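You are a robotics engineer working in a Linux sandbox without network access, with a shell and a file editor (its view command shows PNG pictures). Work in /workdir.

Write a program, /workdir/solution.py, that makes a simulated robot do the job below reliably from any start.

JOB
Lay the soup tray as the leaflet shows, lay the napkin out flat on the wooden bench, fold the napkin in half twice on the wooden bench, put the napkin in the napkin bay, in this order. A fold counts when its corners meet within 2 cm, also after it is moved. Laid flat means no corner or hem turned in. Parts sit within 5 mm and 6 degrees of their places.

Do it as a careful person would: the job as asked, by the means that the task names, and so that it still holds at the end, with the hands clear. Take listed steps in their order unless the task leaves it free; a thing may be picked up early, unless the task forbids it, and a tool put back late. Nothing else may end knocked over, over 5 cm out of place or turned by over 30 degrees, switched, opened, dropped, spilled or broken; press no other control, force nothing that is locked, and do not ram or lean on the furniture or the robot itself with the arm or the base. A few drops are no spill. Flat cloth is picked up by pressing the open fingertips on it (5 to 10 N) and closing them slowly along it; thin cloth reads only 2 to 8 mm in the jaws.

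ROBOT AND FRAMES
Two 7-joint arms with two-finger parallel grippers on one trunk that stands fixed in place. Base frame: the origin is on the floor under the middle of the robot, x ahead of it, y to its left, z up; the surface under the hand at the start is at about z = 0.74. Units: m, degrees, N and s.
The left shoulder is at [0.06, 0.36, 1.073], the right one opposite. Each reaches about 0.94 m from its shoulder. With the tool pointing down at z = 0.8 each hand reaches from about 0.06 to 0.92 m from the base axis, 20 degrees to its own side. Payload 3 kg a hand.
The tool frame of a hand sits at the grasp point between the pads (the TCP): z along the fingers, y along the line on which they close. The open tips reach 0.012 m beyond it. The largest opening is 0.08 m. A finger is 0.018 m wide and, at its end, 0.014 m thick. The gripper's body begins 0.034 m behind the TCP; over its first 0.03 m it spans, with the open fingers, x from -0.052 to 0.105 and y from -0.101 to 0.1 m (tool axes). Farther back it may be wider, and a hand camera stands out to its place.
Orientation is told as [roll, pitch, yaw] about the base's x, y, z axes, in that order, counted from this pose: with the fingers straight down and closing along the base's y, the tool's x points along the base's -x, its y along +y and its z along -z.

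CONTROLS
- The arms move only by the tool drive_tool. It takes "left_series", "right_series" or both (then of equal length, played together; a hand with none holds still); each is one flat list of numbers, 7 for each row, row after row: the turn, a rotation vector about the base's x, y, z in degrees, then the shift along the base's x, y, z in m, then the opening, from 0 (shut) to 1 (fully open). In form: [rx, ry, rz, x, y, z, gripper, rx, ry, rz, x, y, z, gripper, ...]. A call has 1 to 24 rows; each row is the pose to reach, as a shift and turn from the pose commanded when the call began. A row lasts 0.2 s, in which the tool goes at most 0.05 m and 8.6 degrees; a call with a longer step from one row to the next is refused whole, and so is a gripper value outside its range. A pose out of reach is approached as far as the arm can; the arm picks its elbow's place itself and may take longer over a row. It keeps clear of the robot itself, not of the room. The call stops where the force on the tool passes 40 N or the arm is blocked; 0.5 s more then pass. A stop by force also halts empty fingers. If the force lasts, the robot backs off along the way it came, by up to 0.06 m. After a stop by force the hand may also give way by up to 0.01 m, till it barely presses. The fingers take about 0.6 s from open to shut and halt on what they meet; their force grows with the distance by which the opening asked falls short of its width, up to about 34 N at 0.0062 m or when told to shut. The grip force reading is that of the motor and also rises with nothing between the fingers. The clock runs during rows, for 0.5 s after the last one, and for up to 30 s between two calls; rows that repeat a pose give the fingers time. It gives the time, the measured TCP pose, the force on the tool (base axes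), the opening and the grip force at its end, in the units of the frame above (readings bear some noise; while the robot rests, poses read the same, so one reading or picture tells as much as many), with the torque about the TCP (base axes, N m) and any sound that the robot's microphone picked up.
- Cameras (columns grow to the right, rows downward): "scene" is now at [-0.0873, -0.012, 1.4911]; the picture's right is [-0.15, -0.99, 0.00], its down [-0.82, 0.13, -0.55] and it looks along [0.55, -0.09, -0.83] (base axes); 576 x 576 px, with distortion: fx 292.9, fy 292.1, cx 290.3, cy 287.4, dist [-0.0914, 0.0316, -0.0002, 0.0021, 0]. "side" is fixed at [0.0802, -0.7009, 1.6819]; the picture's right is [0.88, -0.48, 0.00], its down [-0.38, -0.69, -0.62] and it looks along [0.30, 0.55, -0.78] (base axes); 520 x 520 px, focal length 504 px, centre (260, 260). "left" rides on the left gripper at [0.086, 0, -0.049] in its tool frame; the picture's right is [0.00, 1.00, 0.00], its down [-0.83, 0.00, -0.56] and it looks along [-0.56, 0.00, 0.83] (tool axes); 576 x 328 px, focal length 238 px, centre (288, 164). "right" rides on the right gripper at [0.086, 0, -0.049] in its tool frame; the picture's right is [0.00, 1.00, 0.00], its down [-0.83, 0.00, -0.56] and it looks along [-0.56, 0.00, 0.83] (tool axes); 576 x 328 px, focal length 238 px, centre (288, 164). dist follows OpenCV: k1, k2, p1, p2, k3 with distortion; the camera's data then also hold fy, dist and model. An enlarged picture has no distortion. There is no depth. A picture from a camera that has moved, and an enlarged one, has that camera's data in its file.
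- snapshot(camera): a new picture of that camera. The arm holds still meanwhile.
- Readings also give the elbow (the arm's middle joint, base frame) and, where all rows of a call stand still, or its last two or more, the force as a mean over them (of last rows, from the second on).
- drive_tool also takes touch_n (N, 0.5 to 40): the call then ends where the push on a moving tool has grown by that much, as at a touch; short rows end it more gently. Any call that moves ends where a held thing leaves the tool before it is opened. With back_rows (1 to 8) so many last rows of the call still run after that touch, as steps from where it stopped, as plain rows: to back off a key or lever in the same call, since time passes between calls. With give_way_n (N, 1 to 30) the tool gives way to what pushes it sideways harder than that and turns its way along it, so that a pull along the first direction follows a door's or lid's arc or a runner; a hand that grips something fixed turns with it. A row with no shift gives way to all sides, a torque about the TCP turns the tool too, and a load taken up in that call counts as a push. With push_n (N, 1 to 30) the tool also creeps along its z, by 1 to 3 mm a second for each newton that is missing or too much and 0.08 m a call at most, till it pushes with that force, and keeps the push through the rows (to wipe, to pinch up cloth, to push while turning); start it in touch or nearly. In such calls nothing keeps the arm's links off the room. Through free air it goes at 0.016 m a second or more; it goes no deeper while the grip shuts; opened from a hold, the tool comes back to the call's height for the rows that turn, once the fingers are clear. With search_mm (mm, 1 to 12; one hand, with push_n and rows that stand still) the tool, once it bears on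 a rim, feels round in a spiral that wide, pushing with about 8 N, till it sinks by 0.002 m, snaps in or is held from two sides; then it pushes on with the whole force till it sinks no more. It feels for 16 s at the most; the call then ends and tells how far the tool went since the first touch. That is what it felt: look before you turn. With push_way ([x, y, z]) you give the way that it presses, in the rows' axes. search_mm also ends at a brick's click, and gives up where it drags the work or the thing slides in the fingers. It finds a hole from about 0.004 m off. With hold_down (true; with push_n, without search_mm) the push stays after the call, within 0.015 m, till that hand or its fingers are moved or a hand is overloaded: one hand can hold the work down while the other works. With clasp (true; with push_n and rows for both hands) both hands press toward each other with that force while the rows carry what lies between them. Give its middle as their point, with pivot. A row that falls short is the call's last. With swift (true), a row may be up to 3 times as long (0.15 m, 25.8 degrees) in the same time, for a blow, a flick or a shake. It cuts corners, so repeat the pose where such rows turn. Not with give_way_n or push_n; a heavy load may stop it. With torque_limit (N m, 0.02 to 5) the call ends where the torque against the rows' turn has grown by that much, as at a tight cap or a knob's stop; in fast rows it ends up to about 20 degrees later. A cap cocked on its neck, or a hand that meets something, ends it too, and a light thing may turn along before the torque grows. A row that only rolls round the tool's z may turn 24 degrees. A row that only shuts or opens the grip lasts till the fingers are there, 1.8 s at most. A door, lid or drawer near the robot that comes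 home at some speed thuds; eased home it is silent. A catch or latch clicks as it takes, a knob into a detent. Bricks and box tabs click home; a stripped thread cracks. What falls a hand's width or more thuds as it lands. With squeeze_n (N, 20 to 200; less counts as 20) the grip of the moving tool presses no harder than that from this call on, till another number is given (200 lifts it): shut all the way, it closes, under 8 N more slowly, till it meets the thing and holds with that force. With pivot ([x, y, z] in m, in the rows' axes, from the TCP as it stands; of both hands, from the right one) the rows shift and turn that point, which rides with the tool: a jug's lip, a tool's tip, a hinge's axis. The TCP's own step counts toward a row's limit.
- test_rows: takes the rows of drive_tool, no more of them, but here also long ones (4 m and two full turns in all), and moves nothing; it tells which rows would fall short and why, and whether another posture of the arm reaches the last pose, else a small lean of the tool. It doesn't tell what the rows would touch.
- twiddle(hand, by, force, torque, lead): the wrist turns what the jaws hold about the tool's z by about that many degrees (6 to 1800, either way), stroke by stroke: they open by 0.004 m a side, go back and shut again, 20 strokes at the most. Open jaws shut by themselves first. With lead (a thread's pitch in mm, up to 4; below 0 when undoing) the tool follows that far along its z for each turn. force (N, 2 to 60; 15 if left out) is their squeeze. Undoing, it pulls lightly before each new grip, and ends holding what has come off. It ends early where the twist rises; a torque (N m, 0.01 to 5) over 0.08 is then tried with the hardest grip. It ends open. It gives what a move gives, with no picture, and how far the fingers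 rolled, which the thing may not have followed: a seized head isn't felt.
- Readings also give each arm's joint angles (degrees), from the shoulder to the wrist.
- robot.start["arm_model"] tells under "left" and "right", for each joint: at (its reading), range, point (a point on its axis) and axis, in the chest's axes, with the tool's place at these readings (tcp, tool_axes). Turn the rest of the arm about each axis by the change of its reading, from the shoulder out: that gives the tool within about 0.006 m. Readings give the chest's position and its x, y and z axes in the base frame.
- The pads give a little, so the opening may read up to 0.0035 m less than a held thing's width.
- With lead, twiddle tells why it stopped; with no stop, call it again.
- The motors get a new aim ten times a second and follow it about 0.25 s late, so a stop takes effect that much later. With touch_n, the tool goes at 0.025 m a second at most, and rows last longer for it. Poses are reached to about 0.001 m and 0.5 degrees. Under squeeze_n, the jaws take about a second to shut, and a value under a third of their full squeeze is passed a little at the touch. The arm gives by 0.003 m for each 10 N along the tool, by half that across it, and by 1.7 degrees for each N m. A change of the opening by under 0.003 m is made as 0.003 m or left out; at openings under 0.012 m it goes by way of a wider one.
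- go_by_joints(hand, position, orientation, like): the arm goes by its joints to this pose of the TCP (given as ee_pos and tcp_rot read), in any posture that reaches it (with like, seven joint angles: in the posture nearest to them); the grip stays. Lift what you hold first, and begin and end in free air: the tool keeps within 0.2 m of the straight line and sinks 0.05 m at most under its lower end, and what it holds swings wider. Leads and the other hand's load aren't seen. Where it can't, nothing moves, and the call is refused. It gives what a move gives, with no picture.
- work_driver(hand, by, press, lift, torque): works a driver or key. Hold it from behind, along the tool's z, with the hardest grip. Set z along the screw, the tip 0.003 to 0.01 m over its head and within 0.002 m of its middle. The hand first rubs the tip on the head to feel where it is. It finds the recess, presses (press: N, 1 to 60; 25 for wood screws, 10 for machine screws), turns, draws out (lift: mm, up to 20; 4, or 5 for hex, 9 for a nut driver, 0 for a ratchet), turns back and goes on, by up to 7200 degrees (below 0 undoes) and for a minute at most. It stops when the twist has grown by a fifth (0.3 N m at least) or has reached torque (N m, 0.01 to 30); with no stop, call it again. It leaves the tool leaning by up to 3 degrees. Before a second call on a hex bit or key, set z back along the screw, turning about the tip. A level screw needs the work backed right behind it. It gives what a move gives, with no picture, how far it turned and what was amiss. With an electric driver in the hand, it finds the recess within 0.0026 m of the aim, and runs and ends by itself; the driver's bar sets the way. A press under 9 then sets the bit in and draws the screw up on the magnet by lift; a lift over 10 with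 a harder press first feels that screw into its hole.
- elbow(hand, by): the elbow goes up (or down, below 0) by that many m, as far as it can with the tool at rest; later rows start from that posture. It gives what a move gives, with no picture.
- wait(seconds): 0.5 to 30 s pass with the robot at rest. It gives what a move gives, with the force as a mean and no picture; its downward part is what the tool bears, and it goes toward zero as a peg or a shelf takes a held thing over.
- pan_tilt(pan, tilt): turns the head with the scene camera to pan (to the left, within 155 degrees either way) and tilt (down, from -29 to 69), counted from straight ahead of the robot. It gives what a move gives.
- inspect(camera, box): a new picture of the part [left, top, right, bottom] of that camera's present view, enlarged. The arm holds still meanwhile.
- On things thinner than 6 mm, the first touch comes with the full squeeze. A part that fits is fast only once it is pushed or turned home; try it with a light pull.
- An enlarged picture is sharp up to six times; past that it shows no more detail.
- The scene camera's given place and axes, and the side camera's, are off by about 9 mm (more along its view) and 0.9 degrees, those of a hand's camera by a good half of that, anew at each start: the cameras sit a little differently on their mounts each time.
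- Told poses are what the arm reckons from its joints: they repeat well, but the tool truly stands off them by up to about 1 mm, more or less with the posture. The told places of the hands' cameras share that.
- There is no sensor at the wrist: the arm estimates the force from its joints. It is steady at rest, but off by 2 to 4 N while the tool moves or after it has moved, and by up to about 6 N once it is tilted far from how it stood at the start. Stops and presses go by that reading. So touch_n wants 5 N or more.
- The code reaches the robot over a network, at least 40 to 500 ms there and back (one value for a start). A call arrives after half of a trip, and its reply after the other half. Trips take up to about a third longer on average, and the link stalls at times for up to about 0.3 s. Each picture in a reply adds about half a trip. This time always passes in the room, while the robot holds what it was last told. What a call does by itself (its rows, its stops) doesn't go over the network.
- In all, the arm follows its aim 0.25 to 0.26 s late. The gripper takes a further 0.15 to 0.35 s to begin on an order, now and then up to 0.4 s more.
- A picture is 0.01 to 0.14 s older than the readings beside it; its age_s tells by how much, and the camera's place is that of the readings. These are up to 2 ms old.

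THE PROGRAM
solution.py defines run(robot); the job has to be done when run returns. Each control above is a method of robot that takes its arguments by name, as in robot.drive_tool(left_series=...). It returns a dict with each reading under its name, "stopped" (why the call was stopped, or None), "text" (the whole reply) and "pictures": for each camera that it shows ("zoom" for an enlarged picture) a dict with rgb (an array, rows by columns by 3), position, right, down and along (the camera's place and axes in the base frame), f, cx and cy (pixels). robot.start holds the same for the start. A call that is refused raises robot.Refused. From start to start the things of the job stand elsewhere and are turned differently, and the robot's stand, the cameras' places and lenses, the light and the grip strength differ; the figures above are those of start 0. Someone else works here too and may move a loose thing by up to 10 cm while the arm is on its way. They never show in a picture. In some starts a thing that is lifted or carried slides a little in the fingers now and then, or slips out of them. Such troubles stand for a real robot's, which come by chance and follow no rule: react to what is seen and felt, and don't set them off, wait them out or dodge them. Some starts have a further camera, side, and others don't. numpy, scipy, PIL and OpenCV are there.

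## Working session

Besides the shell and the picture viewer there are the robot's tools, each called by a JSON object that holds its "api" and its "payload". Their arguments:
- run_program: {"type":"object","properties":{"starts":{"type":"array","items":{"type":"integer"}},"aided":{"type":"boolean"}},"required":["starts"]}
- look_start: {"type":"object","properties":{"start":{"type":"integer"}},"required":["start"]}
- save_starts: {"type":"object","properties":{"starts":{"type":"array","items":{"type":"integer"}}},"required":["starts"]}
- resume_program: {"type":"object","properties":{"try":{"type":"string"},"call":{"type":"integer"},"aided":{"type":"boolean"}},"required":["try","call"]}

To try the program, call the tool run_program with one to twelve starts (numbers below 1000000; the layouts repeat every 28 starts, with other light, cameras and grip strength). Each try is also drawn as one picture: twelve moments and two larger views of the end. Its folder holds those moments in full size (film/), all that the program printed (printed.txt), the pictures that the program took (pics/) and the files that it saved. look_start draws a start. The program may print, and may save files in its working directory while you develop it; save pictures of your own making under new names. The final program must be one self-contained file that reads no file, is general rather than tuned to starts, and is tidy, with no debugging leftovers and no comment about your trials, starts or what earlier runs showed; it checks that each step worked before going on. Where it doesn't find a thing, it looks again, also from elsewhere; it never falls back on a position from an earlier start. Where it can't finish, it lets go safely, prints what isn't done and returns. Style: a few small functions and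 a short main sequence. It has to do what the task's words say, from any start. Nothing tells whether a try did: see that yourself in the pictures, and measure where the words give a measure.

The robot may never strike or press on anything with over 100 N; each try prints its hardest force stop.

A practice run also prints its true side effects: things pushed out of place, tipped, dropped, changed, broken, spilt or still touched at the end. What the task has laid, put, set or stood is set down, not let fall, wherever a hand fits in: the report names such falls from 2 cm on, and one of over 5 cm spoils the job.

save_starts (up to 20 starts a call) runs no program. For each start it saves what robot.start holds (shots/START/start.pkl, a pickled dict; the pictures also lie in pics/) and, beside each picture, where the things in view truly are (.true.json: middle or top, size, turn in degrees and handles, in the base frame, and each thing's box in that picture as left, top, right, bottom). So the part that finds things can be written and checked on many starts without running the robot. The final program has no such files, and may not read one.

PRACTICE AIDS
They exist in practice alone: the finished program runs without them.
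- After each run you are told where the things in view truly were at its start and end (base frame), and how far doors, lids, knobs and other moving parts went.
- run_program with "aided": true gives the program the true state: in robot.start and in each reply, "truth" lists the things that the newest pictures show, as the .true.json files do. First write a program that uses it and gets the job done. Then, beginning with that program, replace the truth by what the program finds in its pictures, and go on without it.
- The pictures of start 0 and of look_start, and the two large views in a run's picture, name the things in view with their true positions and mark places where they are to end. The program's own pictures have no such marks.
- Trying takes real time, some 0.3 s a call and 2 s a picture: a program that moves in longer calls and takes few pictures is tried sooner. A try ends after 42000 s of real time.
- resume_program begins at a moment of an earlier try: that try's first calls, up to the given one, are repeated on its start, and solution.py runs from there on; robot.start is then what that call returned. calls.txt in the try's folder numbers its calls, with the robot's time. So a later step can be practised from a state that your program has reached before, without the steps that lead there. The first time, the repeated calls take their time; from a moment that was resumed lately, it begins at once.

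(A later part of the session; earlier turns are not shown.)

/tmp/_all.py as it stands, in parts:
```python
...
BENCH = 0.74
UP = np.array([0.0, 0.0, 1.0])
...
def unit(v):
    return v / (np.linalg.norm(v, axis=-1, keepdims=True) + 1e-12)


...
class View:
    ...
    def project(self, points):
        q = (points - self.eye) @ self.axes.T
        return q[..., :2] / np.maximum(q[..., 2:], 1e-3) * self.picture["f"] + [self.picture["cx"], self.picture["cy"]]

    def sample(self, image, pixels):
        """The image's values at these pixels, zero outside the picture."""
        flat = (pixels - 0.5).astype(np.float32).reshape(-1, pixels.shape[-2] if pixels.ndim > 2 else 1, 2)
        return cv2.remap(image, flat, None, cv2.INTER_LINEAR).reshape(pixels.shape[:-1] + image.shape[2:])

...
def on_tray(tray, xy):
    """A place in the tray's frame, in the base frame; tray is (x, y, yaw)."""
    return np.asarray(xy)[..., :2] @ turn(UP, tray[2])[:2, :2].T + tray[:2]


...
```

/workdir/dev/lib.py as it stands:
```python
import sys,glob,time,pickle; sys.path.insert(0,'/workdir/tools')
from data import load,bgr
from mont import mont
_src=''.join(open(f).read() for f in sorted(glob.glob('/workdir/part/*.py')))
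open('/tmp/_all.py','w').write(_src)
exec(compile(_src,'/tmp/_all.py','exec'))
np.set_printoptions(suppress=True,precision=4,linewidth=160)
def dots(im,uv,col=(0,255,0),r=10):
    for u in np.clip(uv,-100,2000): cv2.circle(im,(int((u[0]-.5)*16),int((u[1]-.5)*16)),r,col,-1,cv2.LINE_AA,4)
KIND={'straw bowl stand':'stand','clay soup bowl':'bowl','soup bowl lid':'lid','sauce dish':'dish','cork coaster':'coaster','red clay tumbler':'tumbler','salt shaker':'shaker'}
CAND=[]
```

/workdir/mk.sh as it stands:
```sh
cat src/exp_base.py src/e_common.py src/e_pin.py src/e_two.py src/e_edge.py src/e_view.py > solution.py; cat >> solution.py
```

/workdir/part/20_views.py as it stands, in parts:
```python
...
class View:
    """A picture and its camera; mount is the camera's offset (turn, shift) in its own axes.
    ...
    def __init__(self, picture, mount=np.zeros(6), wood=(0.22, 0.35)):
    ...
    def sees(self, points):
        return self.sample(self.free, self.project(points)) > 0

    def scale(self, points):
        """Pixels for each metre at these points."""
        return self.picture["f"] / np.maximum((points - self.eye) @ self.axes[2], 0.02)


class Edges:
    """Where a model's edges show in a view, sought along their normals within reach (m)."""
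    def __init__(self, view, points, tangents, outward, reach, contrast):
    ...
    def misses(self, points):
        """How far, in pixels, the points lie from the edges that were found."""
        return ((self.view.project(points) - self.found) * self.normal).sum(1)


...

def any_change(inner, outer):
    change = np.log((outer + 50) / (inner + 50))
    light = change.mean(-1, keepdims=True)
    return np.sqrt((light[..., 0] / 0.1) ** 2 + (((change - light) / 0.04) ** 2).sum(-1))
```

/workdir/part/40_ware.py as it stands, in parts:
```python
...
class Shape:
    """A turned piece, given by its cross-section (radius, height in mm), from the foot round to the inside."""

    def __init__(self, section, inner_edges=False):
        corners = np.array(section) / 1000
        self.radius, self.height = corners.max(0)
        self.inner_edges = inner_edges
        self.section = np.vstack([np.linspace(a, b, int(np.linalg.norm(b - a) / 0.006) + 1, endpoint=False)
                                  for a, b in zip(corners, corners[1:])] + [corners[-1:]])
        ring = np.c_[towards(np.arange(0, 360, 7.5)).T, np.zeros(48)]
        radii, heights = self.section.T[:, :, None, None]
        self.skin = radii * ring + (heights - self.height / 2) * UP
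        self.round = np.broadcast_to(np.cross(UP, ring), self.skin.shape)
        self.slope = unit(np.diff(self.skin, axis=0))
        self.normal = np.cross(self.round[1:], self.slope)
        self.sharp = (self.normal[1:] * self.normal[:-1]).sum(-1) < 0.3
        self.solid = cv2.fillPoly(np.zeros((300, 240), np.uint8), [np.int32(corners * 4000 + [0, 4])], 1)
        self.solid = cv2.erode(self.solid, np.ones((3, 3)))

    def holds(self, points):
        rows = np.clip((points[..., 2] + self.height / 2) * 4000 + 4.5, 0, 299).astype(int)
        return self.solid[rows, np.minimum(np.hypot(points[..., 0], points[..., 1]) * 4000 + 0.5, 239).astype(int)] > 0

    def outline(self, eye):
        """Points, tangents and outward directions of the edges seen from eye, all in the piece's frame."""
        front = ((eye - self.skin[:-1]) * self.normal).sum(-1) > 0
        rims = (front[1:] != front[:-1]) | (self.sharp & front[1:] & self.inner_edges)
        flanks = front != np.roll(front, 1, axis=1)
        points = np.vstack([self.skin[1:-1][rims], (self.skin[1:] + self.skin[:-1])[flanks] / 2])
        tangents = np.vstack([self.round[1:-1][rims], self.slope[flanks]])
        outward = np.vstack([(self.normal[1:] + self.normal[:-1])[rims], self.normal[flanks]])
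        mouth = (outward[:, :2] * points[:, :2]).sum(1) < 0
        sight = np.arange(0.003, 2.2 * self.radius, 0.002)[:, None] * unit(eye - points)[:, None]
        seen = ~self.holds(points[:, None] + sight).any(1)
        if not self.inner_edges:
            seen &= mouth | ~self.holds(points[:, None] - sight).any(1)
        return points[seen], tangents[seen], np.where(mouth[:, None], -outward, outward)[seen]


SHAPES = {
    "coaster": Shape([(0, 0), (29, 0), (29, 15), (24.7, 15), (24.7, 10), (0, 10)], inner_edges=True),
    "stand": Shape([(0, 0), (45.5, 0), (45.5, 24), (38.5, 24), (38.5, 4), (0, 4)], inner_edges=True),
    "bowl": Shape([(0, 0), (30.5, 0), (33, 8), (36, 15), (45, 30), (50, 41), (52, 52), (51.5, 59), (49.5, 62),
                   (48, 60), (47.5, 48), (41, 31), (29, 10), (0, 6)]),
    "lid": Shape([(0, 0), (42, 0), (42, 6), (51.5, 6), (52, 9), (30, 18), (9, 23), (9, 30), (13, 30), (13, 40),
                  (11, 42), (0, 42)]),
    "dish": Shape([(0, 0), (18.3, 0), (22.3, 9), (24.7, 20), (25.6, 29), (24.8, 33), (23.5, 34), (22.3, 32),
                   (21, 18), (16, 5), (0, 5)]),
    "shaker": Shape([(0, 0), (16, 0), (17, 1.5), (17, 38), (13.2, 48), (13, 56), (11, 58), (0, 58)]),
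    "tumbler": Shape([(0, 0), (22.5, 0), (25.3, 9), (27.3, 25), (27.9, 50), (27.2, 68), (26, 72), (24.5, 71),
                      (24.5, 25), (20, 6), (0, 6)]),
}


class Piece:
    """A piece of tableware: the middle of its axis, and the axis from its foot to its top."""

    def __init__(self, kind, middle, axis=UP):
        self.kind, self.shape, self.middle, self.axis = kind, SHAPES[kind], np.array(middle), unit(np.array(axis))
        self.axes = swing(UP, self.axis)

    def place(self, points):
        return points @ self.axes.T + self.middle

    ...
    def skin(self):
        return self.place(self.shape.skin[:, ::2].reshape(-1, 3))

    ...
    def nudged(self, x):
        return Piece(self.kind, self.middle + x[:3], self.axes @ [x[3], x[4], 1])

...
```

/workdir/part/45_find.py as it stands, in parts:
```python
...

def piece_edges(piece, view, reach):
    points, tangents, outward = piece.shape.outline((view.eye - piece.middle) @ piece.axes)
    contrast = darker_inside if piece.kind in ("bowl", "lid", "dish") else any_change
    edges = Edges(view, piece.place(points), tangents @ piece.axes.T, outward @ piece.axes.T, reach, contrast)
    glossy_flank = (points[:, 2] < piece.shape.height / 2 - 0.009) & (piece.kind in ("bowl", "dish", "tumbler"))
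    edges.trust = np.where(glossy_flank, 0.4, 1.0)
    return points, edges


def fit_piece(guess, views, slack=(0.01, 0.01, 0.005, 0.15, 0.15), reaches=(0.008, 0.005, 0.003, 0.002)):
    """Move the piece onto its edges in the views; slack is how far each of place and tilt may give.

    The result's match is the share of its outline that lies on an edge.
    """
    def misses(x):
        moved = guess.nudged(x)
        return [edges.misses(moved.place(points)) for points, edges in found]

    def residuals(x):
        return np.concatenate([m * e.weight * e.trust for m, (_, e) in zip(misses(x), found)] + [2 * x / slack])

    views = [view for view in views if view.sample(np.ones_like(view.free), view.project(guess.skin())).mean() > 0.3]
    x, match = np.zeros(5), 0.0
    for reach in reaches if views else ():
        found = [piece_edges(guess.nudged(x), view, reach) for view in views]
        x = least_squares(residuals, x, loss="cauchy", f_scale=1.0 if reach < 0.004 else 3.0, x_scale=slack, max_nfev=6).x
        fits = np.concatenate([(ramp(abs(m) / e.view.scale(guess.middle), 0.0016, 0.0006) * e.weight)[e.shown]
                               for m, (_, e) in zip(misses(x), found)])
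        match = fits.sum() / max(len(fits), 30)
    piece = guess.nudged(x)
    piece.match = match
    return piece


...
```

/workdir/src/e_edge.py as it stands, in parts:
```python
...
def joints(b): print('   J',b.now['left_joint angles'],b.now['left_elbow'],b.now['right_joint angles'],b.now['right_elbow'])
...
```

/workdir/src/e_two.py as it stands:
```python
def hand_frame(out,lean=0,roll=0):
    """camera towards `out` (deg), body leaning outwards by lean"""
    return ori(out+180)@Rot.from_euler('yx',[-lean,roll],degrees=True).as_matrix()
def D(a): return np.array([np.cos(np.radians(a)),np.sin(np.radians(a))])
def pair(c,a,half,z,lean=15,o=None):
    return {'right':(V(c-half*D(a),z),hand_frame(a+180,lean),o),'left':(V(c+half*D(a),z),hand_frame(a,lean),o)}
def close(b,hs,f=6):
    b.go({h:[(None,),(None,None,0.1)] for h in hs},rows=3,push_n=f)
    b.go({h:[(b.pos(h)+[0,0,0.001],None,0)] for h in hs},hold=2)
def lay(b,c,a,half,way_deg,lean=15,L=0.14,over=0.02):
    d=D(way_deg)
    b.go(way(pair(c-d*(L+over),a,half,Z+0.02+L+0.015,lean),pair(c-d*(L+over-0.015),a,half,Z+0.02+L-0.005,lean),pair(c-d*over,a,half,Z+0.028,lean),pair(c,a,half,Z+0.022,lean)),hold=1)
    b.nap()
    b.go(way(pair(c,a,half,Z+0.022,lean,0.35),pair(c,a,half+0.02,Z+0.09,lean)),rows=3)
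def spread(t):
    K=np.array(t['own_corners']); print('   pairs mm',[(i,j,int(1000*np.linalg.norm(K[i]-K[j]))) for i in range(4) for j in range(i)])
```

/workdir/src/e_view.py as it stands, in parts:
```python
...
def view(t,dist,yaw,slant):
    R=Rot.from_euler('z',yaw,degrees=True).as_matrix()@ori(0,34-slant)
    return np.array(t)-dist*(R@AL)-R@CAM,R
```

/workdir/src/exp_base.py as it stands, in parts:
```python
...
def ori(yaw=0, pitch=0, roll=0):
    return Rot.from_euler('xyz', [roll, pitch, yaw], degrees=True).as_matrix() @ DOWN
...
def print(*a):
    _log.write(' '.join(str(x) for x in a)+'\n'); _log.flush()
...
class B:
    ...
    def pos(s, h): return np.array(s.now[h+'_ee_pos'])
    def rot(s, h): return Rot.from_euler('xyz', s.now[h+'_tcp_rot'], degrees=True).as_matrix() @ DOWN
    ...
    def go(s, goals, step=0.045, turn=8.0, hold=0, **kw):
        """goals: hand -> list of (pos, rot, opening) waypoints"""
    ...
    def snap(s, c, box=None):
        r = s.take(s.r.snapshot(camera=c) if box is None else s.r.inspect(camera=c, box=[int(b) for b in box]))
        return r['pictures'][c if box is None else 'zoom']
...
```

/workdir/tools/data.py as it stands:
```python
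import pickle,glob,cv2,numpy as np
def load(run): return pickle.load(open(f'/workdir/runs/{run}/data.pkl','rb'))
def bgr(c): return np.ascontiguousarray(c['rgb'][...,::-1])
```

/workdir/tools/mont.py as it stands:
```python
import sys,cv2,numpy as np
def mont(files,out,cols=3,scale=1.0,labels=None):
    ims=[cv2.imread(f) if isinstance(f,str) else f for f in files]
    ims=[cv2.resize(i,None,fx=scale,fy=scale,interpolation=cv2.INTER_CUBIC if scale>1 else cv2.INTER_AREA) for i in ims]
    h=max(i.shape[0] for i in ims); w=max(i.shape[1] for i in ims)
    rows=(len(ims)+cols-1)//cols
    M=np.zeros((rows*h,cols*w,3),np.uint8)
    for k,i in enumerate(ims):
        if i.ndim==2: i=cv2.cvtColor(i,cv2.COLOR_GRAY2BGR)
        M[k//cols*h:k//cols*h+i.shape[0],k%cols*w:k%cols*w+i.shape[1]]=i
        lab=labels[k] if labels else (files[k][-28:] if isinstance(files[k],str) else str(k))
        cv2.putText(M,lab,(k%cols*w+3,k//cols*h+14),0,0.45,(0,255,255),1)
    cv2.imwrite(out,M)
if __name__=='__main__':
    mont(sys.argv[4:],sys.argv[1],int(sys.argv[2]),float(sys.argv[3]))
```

```bash
cd /workdir && python - <<'E'
s=open('part/20_views.py').read()
s=s.replace('''def any_change''','''def much_darker_inside(inner, outer):
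    return np.log((outer.sum(-1) + 25) / (inner.sum(-1) + 25)) / 0.3


def any_change''')
open('part/20_views.py','w').write(s)
s=open('part/40_ware.py').read()
s=s.replace('''        mouth = (outward[:, :2] * points[:, :2]).sum(1) < 0
        sight = np.arange(0.003, 2.2 * self.radius, 0.002)[:, None] * unit(eye - points)[:, None]
        seen = ~self.holds(points[:, None] + sight).any(1)
        if not self.inner_edges:
            seen &= mouth | ~self.holds(points[:, None] - sight).any(1)
        return points[seen], tangents[seen], np.where(mouth[:, None], -outward, outward)[seen]
''','''        sight = np.arange(0.003, 2.2 * self.radius, 0.002)[:, None] * unit(eye - points)[:, None]
        seen = ~self.holds(points[:, None] + sight).any(1)
        if not self.inner_edges:
            seen &= ((outward * points)[:, :2].sum(1) > 0) & ~self.holds(points[:, None] - sight).any(1)
        return points[seen], tangents[seen], outward[seen]

    def opening(self):
        """The same for the edge of a vessel's dark mouth."""
        return self.mouth * self.ring + (self.height / 2 - 0.001) * UP, self.round[0], self.ring
''').replace("def __init__(self, section, inner_edges=False):","def __init__(self, section, inner_edges=False, mouth=0):").replace("self.inner_edges = inner_edges","self.inner_edges, self.mouth = inner_edges, mouth / 1000")
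s=s.replace("        ring = np.c_[","        self.ring = np.c_[").replace("radii * ring","radii * self.ring").replace("np.cross(UP, ring)","np.cross(UP, self.ring)")
s=s.replace("(29, 10), (0, 6)])","(29, 10), (0, 6)], mouth=48)").replace("(16, 5), (0, 5)])","(16, 5), (0, 5)], mouth=22.5)").replace("(20, 6), (0, 6)])","(20, 6), (0, 6)], mouth=24.5)")
open('part/40_ware.py','w').write(s)
s=open('part/45_find.py').read()
a=s.index('def piece_edges'); b=s.index('def fit_piece')
s=s[:a]+'''def piece_edges(piece, view, reach):
    """Pairs of points in the piece's frame and the edges found for them. Glossy flanks count for less."""
    shape, eye = piece.shape, (view.eye - piece.middle) @ piece.axes
    lines = [(shape.outline(eye), darker_inside if piece.kind in ("bowl", "lid", "dish") else any_change)]
    if shape.mouth and unit(eye - shape.height / 2 * UP)[2] > 0.25:
        lines.append((shape.opening(), much_darker_inside))
    pairs = []
    for (points, tangents, outward), contrast in lines:
        edges = Edges(view, piece.place(points), tangents @ piece.axes.T, outward @ piece.axes.T, reach, contrast)
        edges.trust = np.where((points[:, 2] < shape.height / 2 - 0.009) & (shape.mouth > 0), 0.5, 1.0)
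        pairs.append((points, edges))
    return pairs


'''+s[b:]
s=s.replace("found = [piece_edges(guess.nudged(x), view, reach) for view in views]","found = [pair for view in views for pair in piece_edges(guess.nudged(x), view, reach)]")
open('part/45_find.py','w').write(s)
E
cat > dev/t5.py <<'E'
from lib import *
import collections
M=pickle.load(open('dev/mounts.pkl','rb'))
R=collections.defaultdict(list)
sets=[('036_start%d'%s,M[s][0],i,'far' if i%2==0 else 'zoom') for s in M for i in (4,5,6,7,8,9)]+[('037_start0',M[0][0],i,'near') for i in range(22,29)]
for run,m,i,tag in sets:
    d=load(run); T=[]
    for c in d:
        for t in c['truth']:
            if t['name'] in KIND and t not in T and t['tilt']<3: T.append(t)
    v=View(d[i],m)
    for t in T:
        p=Piece(KIND[t['name']],t['centre'])
        if not v.sees(p.skin()).all(): continue
        for k,(pts,e) in enumerate(piece_edges(p,v,0.004)):
            mm=-e.misses(p.place(pts))/v.scale(p.middle)*1000; h=(pts[:,2]+p.shape.height/2)*1000; r=np.hypot(*pts[:,:2].T)*1000
            near=(pts[:,:2]@unit((v.eye-p.middle)[:2]))>0
            for a,w,hh,rr,n in zip(mm,e.weight,h,r,near):
                if w>.5: R[p.kind,('mouth',bool(n)) if k else (int(hh//8*8),int(rr//6*6) if p.shape.inner_edges else 0,bool(n) if p.shape.inner_edges else 0),tag].append(a)
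for kind in SHAPES:
    print(kind)
    for key in sorted({k[1] for k in R if k[0]==kind},key=str):
        print('  ',key,*['%s %4d: %5.1f ±%.1f'%(tag,len(x),np.median(x),np.median(abs(x-np.median(x)))) for tag in('far','zoom','near') for x in [np.array(R.get((kind,key,tag),[]))] if len(x)>8])
E
python dev/t5.py
```

```text
coaster
   (0, 24, True) far  277:  -1.1 ±1.0 zoom  277:  -1.0 ±1.0 near   46:  -1.7 ±1.3
   (8, 24, False) far  864:  -1.1 ±1.2 zoom  865:  -0.9 ±1.2 near  144:  -0.9 ±1.1
   (8, 24, True) far  635:  -0.5 ±1.2 zoom  636:  -0.5 ±1.1 near  110:  -0.9 ±1.3
stand
   (0, 36, False) far  332:  -1.5 ±1.1 zoom  222:  -1.4 ±1.0
   (0, 36, True) far   29:  -0.9 ±0.8 zoom   19:  -1.2 ±0.7
   (0, 42, True) far  329:  -1.6 ±1.0 zoom  221:  -1.5 ±1.0
   (16, 36, False)
   (16, 36, True) far   39:   0.6 ±0.9 zoom   24:   0.3 ±1.2
   (16, 42, True) far   53:  -0.1 ±1.3 zoom   32:   0.0 ±0.9
   (24, 36, False) far  359:  -0.3 ±1.0 zoom  238:  -0.4 ±1.1
   (24, 36, True) far  360:   0.6 ±0.8 zoom  240:   0.4 ±1.0
   (24, 42, False) far  357:   0.3 ±1.2 zoom  231:   0.1 ±1.1
   (24, 42, True) far  357:  -0.2 ±1.5 zoom  228:   0.0 ±1.3
   (8, 36, False)
   (8, 36, True)
   (8, 42, True) far   26:  -0.1 ±1.1 zoom   16:  -0.2 ±1.1
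bowl
   ('mouth', False) far  288:   0.3 ±1.4 zoom  192:   1.0 ±1.5
   ('mouth', True) far  288:  -0.2 ±1.0 zoom  192:   0.1 ±1.4
   (0, 0, 0) far   60:  -2.1 ±1.0 zoom   60:  -1.8 ±0.8
   (24, 0, 0) far   40:  -2.6 ±0.4 zoom   41:  -2.5 ±0.6
   (32, 0, 0) far   27:  -2.4 ±0.4 zoom   27:  -2.0 ±0.5
   (40, 0, 0) far  148:  -2.4 ±0.4 zoom   87:  -2.2 ±0.5
   (48, 0, 0) far  109:  -1.8 ±0.8 zoom   67:  -1.5 ±0.6
   (56, 0, 0) far  349:  -0.3 ±0.9 zoom  234:   0.1 ±0.8
lid
   (0, 0, 0) far  169:  -0.1 ±0.7 zoom  169:   0.0 ±0.5
   (8, 0, 0) far  708:  -0.3 ±0.7 zoom  704:  -0.2 ±0.6 near   93:   0.0 ±1.3
dish
   ('mouth', False) far  936:  -0.6 ±0.8 zoom  810:   0.2 ±0.7 near   72:   1.5 ±0.9
   ('mouth', True) far  906:  -0.9 ±1.2 zoom  789:  -0.7 ±0.8 near   72:  -1.6 ±0.9
   (0, 0, 0) far  273:  -2.4 ±0.9 zoom  244:  -2.0 ±1.1 near   35:   0.5 ±2.8
   (16, 0, 0) far  329:  -1.3 ±0.9 zoom  277:  -1.4 ±0.7 near   20:  -2.1 ±0.7
   (24, 0, 0) far  619:  -1.6 ±1.0 zoom  546:  -1.4 ±0.9 near   29:  -1.3 ±1.0
   (32, 0, 0) far  729:  -1.1 ±0.8 zoom  625:  -0.6 ±0.8 near   67:   0.7 ±0.6
   (8, 0, 0) far  323:  -2.6 ±0.8 zoom  266:  -2.5 ±0.7 near   24:  -2.6 ±0.7
shaker
   (0, 0, 0) far  298:  -0.9 ±1.1 zoom  207:  -0.5 ±1.0
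   (16, 0, 0) far   20:  -0.5 ±1.0 zoom   14:  -0.5 ±0.8
   (24, 0, 0) far   42:  -0.5 ±1.1 zoom   29:  -0.4 ±0.5
   (32, 0, 0) far  125:  -0.7 ±1.3 zoom   73:  -0.1 ±0.9
   (40, 0, 0) far   21:  -0.0 ±0.6 zoom   20:  -0.2 ±0.7
   (48, 0, 0) far   24:  -0.9 ±1.2 zoom   23:  -0.7 ±1.2
   (56, 0, 0) far  294:  -0.8 ±1.0 zoom  199:  -1.0 ±1.0
   (8, 0, 0) far   43:  -0.7 ±1.2 zoom   27:  -0.3 ±0.5
tumbler
   ('mouth', False) far  432:  -0.3 ±1.0 zoom  408:   0.2 ±0.9 near   30:   2.2 ±0.5
   ('mouth', True) far  432:  -1.6 ±0.9 zoom  408:  -0.9 ±0.8 near   48:  -0.6 ±1.4
   (0, 0, 0) far  178:  -2.2 ±0.8 zoom  166:  -2.2 ±0.9 near   32:  -1.8 ±0.4
   (16, 0, 0) far   60:  -1.8 ±0.8 zoom   56:  -1.2 ±0.8
   (24, 0, 0) far  110:  -1.7 ±1.0 zoom  106:  -1.6 ±0.9
   (32, 0, 0) far   63:  -1.8 ±1.2 zoom   60:  -1.8 ±1.0
   (40, 0, 0) far   64:  -1.9 ±1.1 zoom   61:  -1.7 ±1.3
   (48, 0, 0) far   82:  -2.2 ±1.3 zoom   78:  -1.8 ±1.2
   (56, 0, 0) far   71:  -2.4 ±1.3 zoom   67:  -1.9 ±1.2
   (64, 0, 0) far  248:  -2.6 ±1.0 zoom  234:  -2.2 ±0.8 near   18:  -0.2 ±1.1
   (72, 0, 0) far  283:  -1.7 ±0.9 zoom  266:  -1.1 ±0.8 near   34:  -0.2 ±0.8
   (8, 0, 0) far  173:  -2.0 ±0.7 zoom  162:  -1.6 ±0.7 near   16:  -1.5 ±0.8
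```

```bash
cd /workdir && python - <<'E'
s=open('part/40_ware.py').read()
a=s.index('SHAPES = {'); b=s.index('class Piece')
s=s[:a]+'''SHAPES = {
    "coaster": Shape([(0, 0), (28.2, 0), (28.7, 15), (24.5, 15), (24, 10), (0, 10)], inner_edges=True),
    "stand": Shape([(0, 0), (44.2, 0), (45.5, 24), (38.6, 24), (37.2, 4), (0, 4)], inner_edges=True),
    "bowl": Shape([(0, 0), (28.5, 0), (31, 8), (33.5, 15), (42.5, 30), (47.6, 41), (50.3, 52), (51, 59), (49.5, 62),
                   (48, 60), (47, 48), (39, 31), (27, 10), (0, 6)], mouth=48),
    "lid": Shape([(0, 0), (42, 0), (42, 6), (51.4, 6), (51.8, 9), (30, 18), (9, 23), (9, 30), (13, 30), (13, 40),
                  (11, 42), (0, 42)]),
    "dish": Shape([(0, 0), (16.2, 0), (20, 9), (23.3, 20), (24.4, 29), (24.2, 33), (23.2, 34), (22, 32), (20.5, 18),
                   (14, 5), (0, 5)], mouth=22.2),
    "shaker": Shape([(0, 0), (15.5, 0), (16.7, 1.5), (16.8, 38), (13, 48), (12.6, 56), (10.5, 58), (0, 58)]),
    "tumbler": Shape([(0, 0), (20.5, 0), (23.5, 9), (25.7, 25), (26.2, 50), (25.6, 68), (25, 72), (23.5, 71),
                      (23, 25), (18, 6), (0, 6)], mouth=24.2),
}


'''+s[b:]
open('part/40_ware.py','w').write(s)
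E
python dev/t3.py 0 1 5 12 13 26 | grep -v -e stand -e lid -e coaster
```

```text
0 wood [0.2338 0.3538]
   bowl     [-0.1 -1.8 -0.1] 0 0 m 0.71 c 0.91   next [(0.1, 0.62)]
   tumbler  [ 0.1 -1.3 -2.2] 2 0 m 0.61 c 0.80   next []
   dish     [ 0.2 -1.3 -0.8] 2 0 m 0.82 c 0.83   next [(0.47, 0.52)]
   dish     [ 0.5 -1.4 -0.6] 3 0 m 0.77 c 0.84   next [(0.47, 0.52)]
   dish     [ 1.4 -0.8 -0.9] 21 19 m 0.67 c 0.82   next [(0.47, 0.52)]
   shaker   [ 2.  -0.8 -1.3] 1 0 m 0.81 c 0.25   next [(0.35, 0.34)]
8.75815224647522
1 wood [0.2511 0.3433]
   bowl     [-1.5  0.2  1. ] 13 12 m 0.67 c 0.83   next [(0.16, 0.59)]
   tumbler  [-1.7  0.  -0.6] 2 0 m 0.67 c 0.87   next [(0.39, 0.21)]
   dish     [-0.6  0.  -1. ] 3 0 m 0.73 c 0.83   next [(0.52, 0.55)]
   dish     [-0.8  0.1 -1.1] 3 0 m 0.70 c 0.81   next [(0.52, 0.55)]
   dish     [-1.8  0.2 -0.8] 7 0 m 0.68 c 0.80   next [(0.52, 0.55)]
   shaker   [-0.3  0.1 -1.7] 0 0 m 0.68 c 0.29   next [(0.44, -0.05)]
8.002657890319824
5 wood [0.2091 0.343 ]
   bowl     [-0.1  0.8  1.3] 1 0 m 0.69 c 0.91   next [(0.09, 0.61)]
   tumbler  [ 1.1  1.6 -0.2] 1 0 m 0.62 c 0.80   next []
   dish     [ 0.2  0.3 -0.2] 66 66 m 0.79 c 0.76   next [(0.56, 0.36)]
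   dish     [0.2 1.4 0.5] 4 0 m 0.74 c 0.86   next [(0.56, 0.36)]
   dish     [ 2.3 -1.  -4.4] 8 22 m 0.52 c 0.85   next [(0.56, 0.36)]
   shaker   [ 0.9  1.2 -0.3] 0 0 m 0.77 c 0.33   next [(0.33, 0.08)]
7.549214839935303
12 wood [0.198  0.2782]
   bowl     [-0.5  0.9  0.8] 1 0 m 0.72 c 0.92   next [(0.15, 0.57)]
   tumbler  [ 1.  -0.6 -0.4] 1 0 m 0.74 c 0.85   next []
   dish     [ 0.7 -1.4  0.5] 1 0 m 0.83 c 0.85   next [(0.25, 0.58)]
   dish     [ 0.2 -1.   0.3] 2 0 m 0.81 c 0.86   next [(0.25, 0.58)]
   dish     [0.3 0.1 0.2] 2 0 m 0.70 c 0.85   next [(0.25, 0.58)]
   shaker   [ 6.7 -1.3  1.1] 114 91 m 0.45 c 0.74   next [(0.21, 0.11)]
8.531709432601929
13 wood [0.2244 0.3812]
   bowl     [-1.5  1.9  1. ] 18 17 m 0.76 c 0.89   next [(0.11, 0.52)]
   tumbler  [ 0.6  1.4 -0.4] 1 0 m 0.59 c 0.89   next [(0.27, 0.04)]
   dish     [-0.3  1.6  0.3] 4 0 m 0.81 c 0.84   next [(0.58, 0.34)]
   dish     [-0.1  0.8  0.1] 68 66 m 0.81 c 0.72   next [(0.58, 0.34)]
   dish     [-0.   1.3  0.3] 6 0 m 0.72 c 0.83   next [(0.58, 0.34)]
   shaker   [ 0.6  1.7 -0.1] 94 91 m 0.69 c 0.60   next [(0.34, 0.26)]
7.8257317543029785
26 wood [0.2217 0.3811]
   bowl     [-0.1 -0.6 -0.3] 2 0 m 0.74 c 0.88   next [(0.13, 0.51)]
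   tumbler  [ 0.3  2.  -2.1] 4 0 m 0.52 c 0.80   next []
   dish     [ 0.3 -0.2 -0.1] 68 66 m 0.80 c 0.80   next [(0.6, 0.63)]
   dish     [-0.1  1.3 -1.4] 1 0 m 0.76 c 0.84   next [(0.6, 0.63)]
   dish     [-0.5  1.6 -1.6] 2 0 m 0.65 c 0.82   next [(0.6, 0.63)]
   shaker   [ 1.3  1.9 -1.6] 0 0 m 0.63 c 0.29   next [(0.24, -0.05)]
7.608959913253784
```

```bash
cd /workdir && cat > dev/t6.py <<'E'
from lib import *
M=pickle.load(open('dev/mounts.pkl','rb'))
ims=[]
for s,I in ((5,(0,1,2,10)),(13,(1,2,8,10)),(0,(10,))):
    d=load('036_start%d'%s); t=[t for c in d for t in c['truth'] if 'leaflet' in t['name']][0]
    for i in I:
        v=View(d[i],M[s][1 if i in(1,10,11) else 0]); im=bgr(d[i]); pose=np.r_[t['centre'][:2],t['yaw']+90]
        C=np.array([[-.0965,-.21,0],[-.0965,.21,0],[.0965,.21,0],[.0965,-.21,0],[-.0965,-.21,0.004],[0.05,-.21,.265],[0.05,.21,.265],[-.0965,.21,0.004]])
        C=np.c_[on_tray(pose,C),C[:,2]+BENCH]
        for a,b in zip(C,C[1:]):
            P=np.linspace(a,b,40); P=P[(P-v.eye)@v.axes[2]>.03]
            if len(P): dots(im,v.project(P),r=12)
        ims.append(im)
mont(ims,'view/a.png',3)
E
python dev/t6.py
```

```text
(no output)
```

View /workdir/view/a.png

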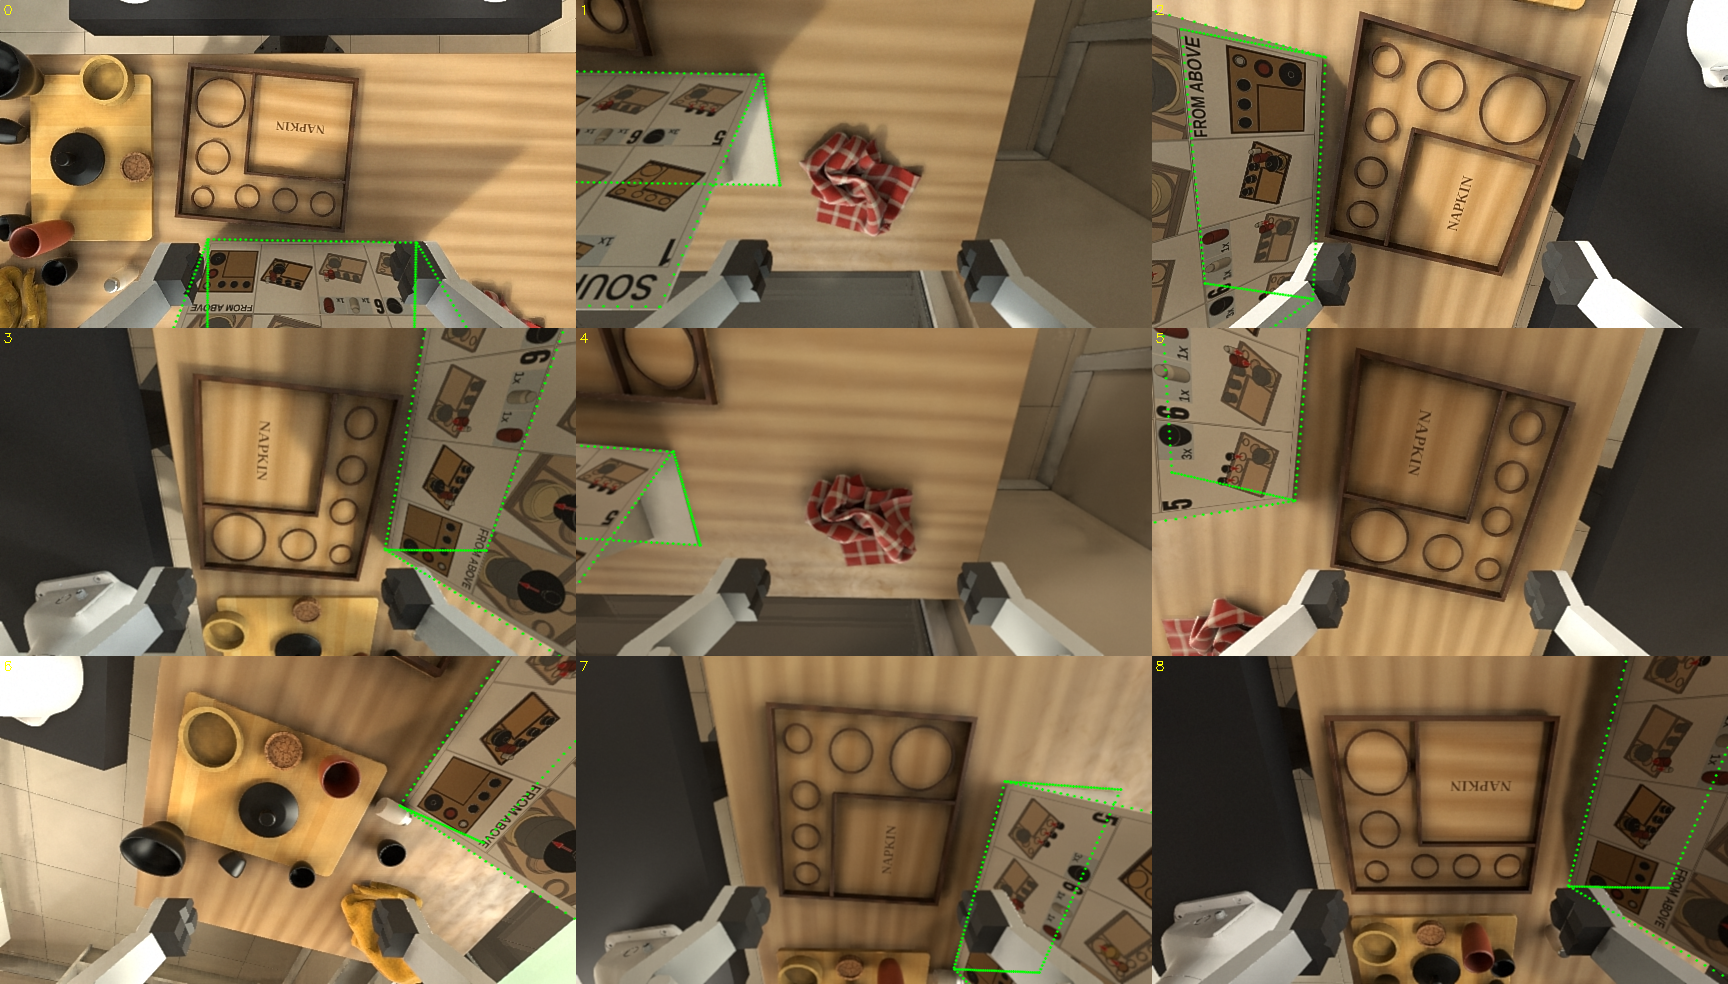

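```bash
cd /workdir
bash mk.sh <<'E'
def run(robot):
    b=B(robot); out=[]
    def shot(h,tag,box=None):
        c=dict(b.snap(h,box)); c['truth']=b.truth; c['tcp']=(b.pos('right'),b.rot('right')); c['tag']=tag; out.append(c); return c
    p,R=view((0.45,-0.2,1.17),0.5,-90,80)
    b.go({'left':[(p,R,1)],'right':[([0.45,-0.2,1.08],ori(0),1)]},hold=1); joints(b)
    shot('left','a',(130,40,446,288))
    b.go({'right':[(None,ori(90),0.3)]},hold=2)
    shot('left','b',(130,40,446,288))
    b.go({'right':[(None,ori(-90),1)]},hold=2)
    shot('left','c',(130,40,446,288))
    pickle.dump(out,open('data.pkl','wb'))
E
```

```text
(no output)
```

{"api": "run_program", "payload": {"starts": [0], "aided": true}}

```text
start 0: the program ran to its end; ended at 13 s after 7 calls; force stops 0; side effects: none; picture: runs/038_start0/film.png
truly, at the start (base frame, m): soup tray middle [0.437, -0.112, 0.751], turned 179.0 degrees; straw bowl stand middle [0.308, -0.379, 0.762], turned -90.0 degrees; clay soup bowl middle [0.313, -0.507, 0.781], turned -90.0 degrees; soup bowl lid middle [0.423, -0.463, 0.771], turned -90.0 degrees; sauce dish middle [0.555, -0.424, 0.767], turned -90.0 degrees; sauce dish middle [0.556, -0.514, 0.767], turned -90.0 degrees; sauce dish middle [0.459, -0.584, 0.762], turned 88.0 degrees; cork coaster middle [0.414, -0.359, 0.757], turned -90.0 degrees; red clay tumbler middle [0.498, -0.358, 0.786], turned -90.0 degrees; salt shaker middle [0.662, -0.369, 0.769], turned -43.0 degrees; napkin middle [0.795, 0.342, 0.754], its own corners [[0.754, 0.314, 0.741], [0.715, 0.382, 0.741], [0.784, 0.447, 0.75], [0.878, 0.253, 0.741]], 35% lying open; wooden bench top [0.63, -0.1, 0.74], turned -90.0 degrees; napkin bay top [0.499, -0.066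, 0.746], turned 179.0 degrees; tray leaflet middle [0.782, -0.052, 0.873], turned -92.0 degrees; table ware board middle [0.42, -0.445, 0.745], turned -90.0 degrees
truly, at the end (base frame, m): soup tray middle [0.437, -0.112, 0.751], turned 179.0 degrees; straw bowl stand middle [0.308, -0.379, 0.762], turned -90.0 degrees; clay soup bowl middle [0.313, -0.507, 0.781], turned -90.0 degrees; soup bowl lid middle [0.423, -0.463, 0.771], turned -90.0 degrees; sauce dish middle [0.555, -0.424, 0.767], turned -90.0 degrees; sauce dish middle [0.556, -0.514, 0.767], turned -90.0 degrees; sauce dish middle [0.459, -0.584, 0.762], turned 88.0 degrees; cork coaster middle [0.414, -0.359, 0.757], turned -90.0 degrees; red clay tumbler middle [0.498, -0.358, 0.786], turned -90.0 degrees; salt shaker middle [0.662, -0.369, 0.769], turned -43.0 degrees; napkin middle [0.795, 0.342, 0.754], its own corners [[0.754, 0.314, 0.741], [0.715, 0.382, 0.741], [0.784, 0.447, 0.75], [0.878, 0.253, 0.741]], 35% lying open; wooden bench top [0.63, -0.1, 0.74], turned -90.0 degrees; napkin bay top [0.499, -0.066, 0.746], turned 179.0 degrees; table ware board middle [0.42, -0.445, 0.745], turned -90.0 degrees; tray leaflet middle [0.782, -0.052, 0.873], turned -92.0 degrees
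```

```bash
cd /workdir && cat > dev/t7.py <<'E'
from lib import *
M=pickle.load(open('dev/mounts.pkl','rb'))
ims=[]
for c in load('038_start0'):
    v=View(c,M[0][1]); p,R=c['tcp']; ax=R[:,0] if c['tag']=='a' else R[:,1]
    U,H=np.meshgrid(np.arange(-140,140,.5)/1000,np.arange(-280,30,.5)/1000)
    im=np.uint8(v.sample(v.rgb,v.project(p+U[...,None]*ax+H[...,None]*R[:,2])))[...,::-1].copy(); o=im.copy()
    for k in range(-140,141,20): cv2.line(o,(280+2*k,0),(280+2*k,620),(255,255,0) if k else (0,0,255),1)
    for k in range(-280,30,20): cv2.line(o,(0,560+2*k),(560,560+2*k),(255,255,0) if k else (0,0,255),1)
    ims.append(cv2.addWeighted(im,.6,o,.4,0))
mont(ims,'view/a.png',3)
E
python dev/t7.py
```

```text
(no output)
```

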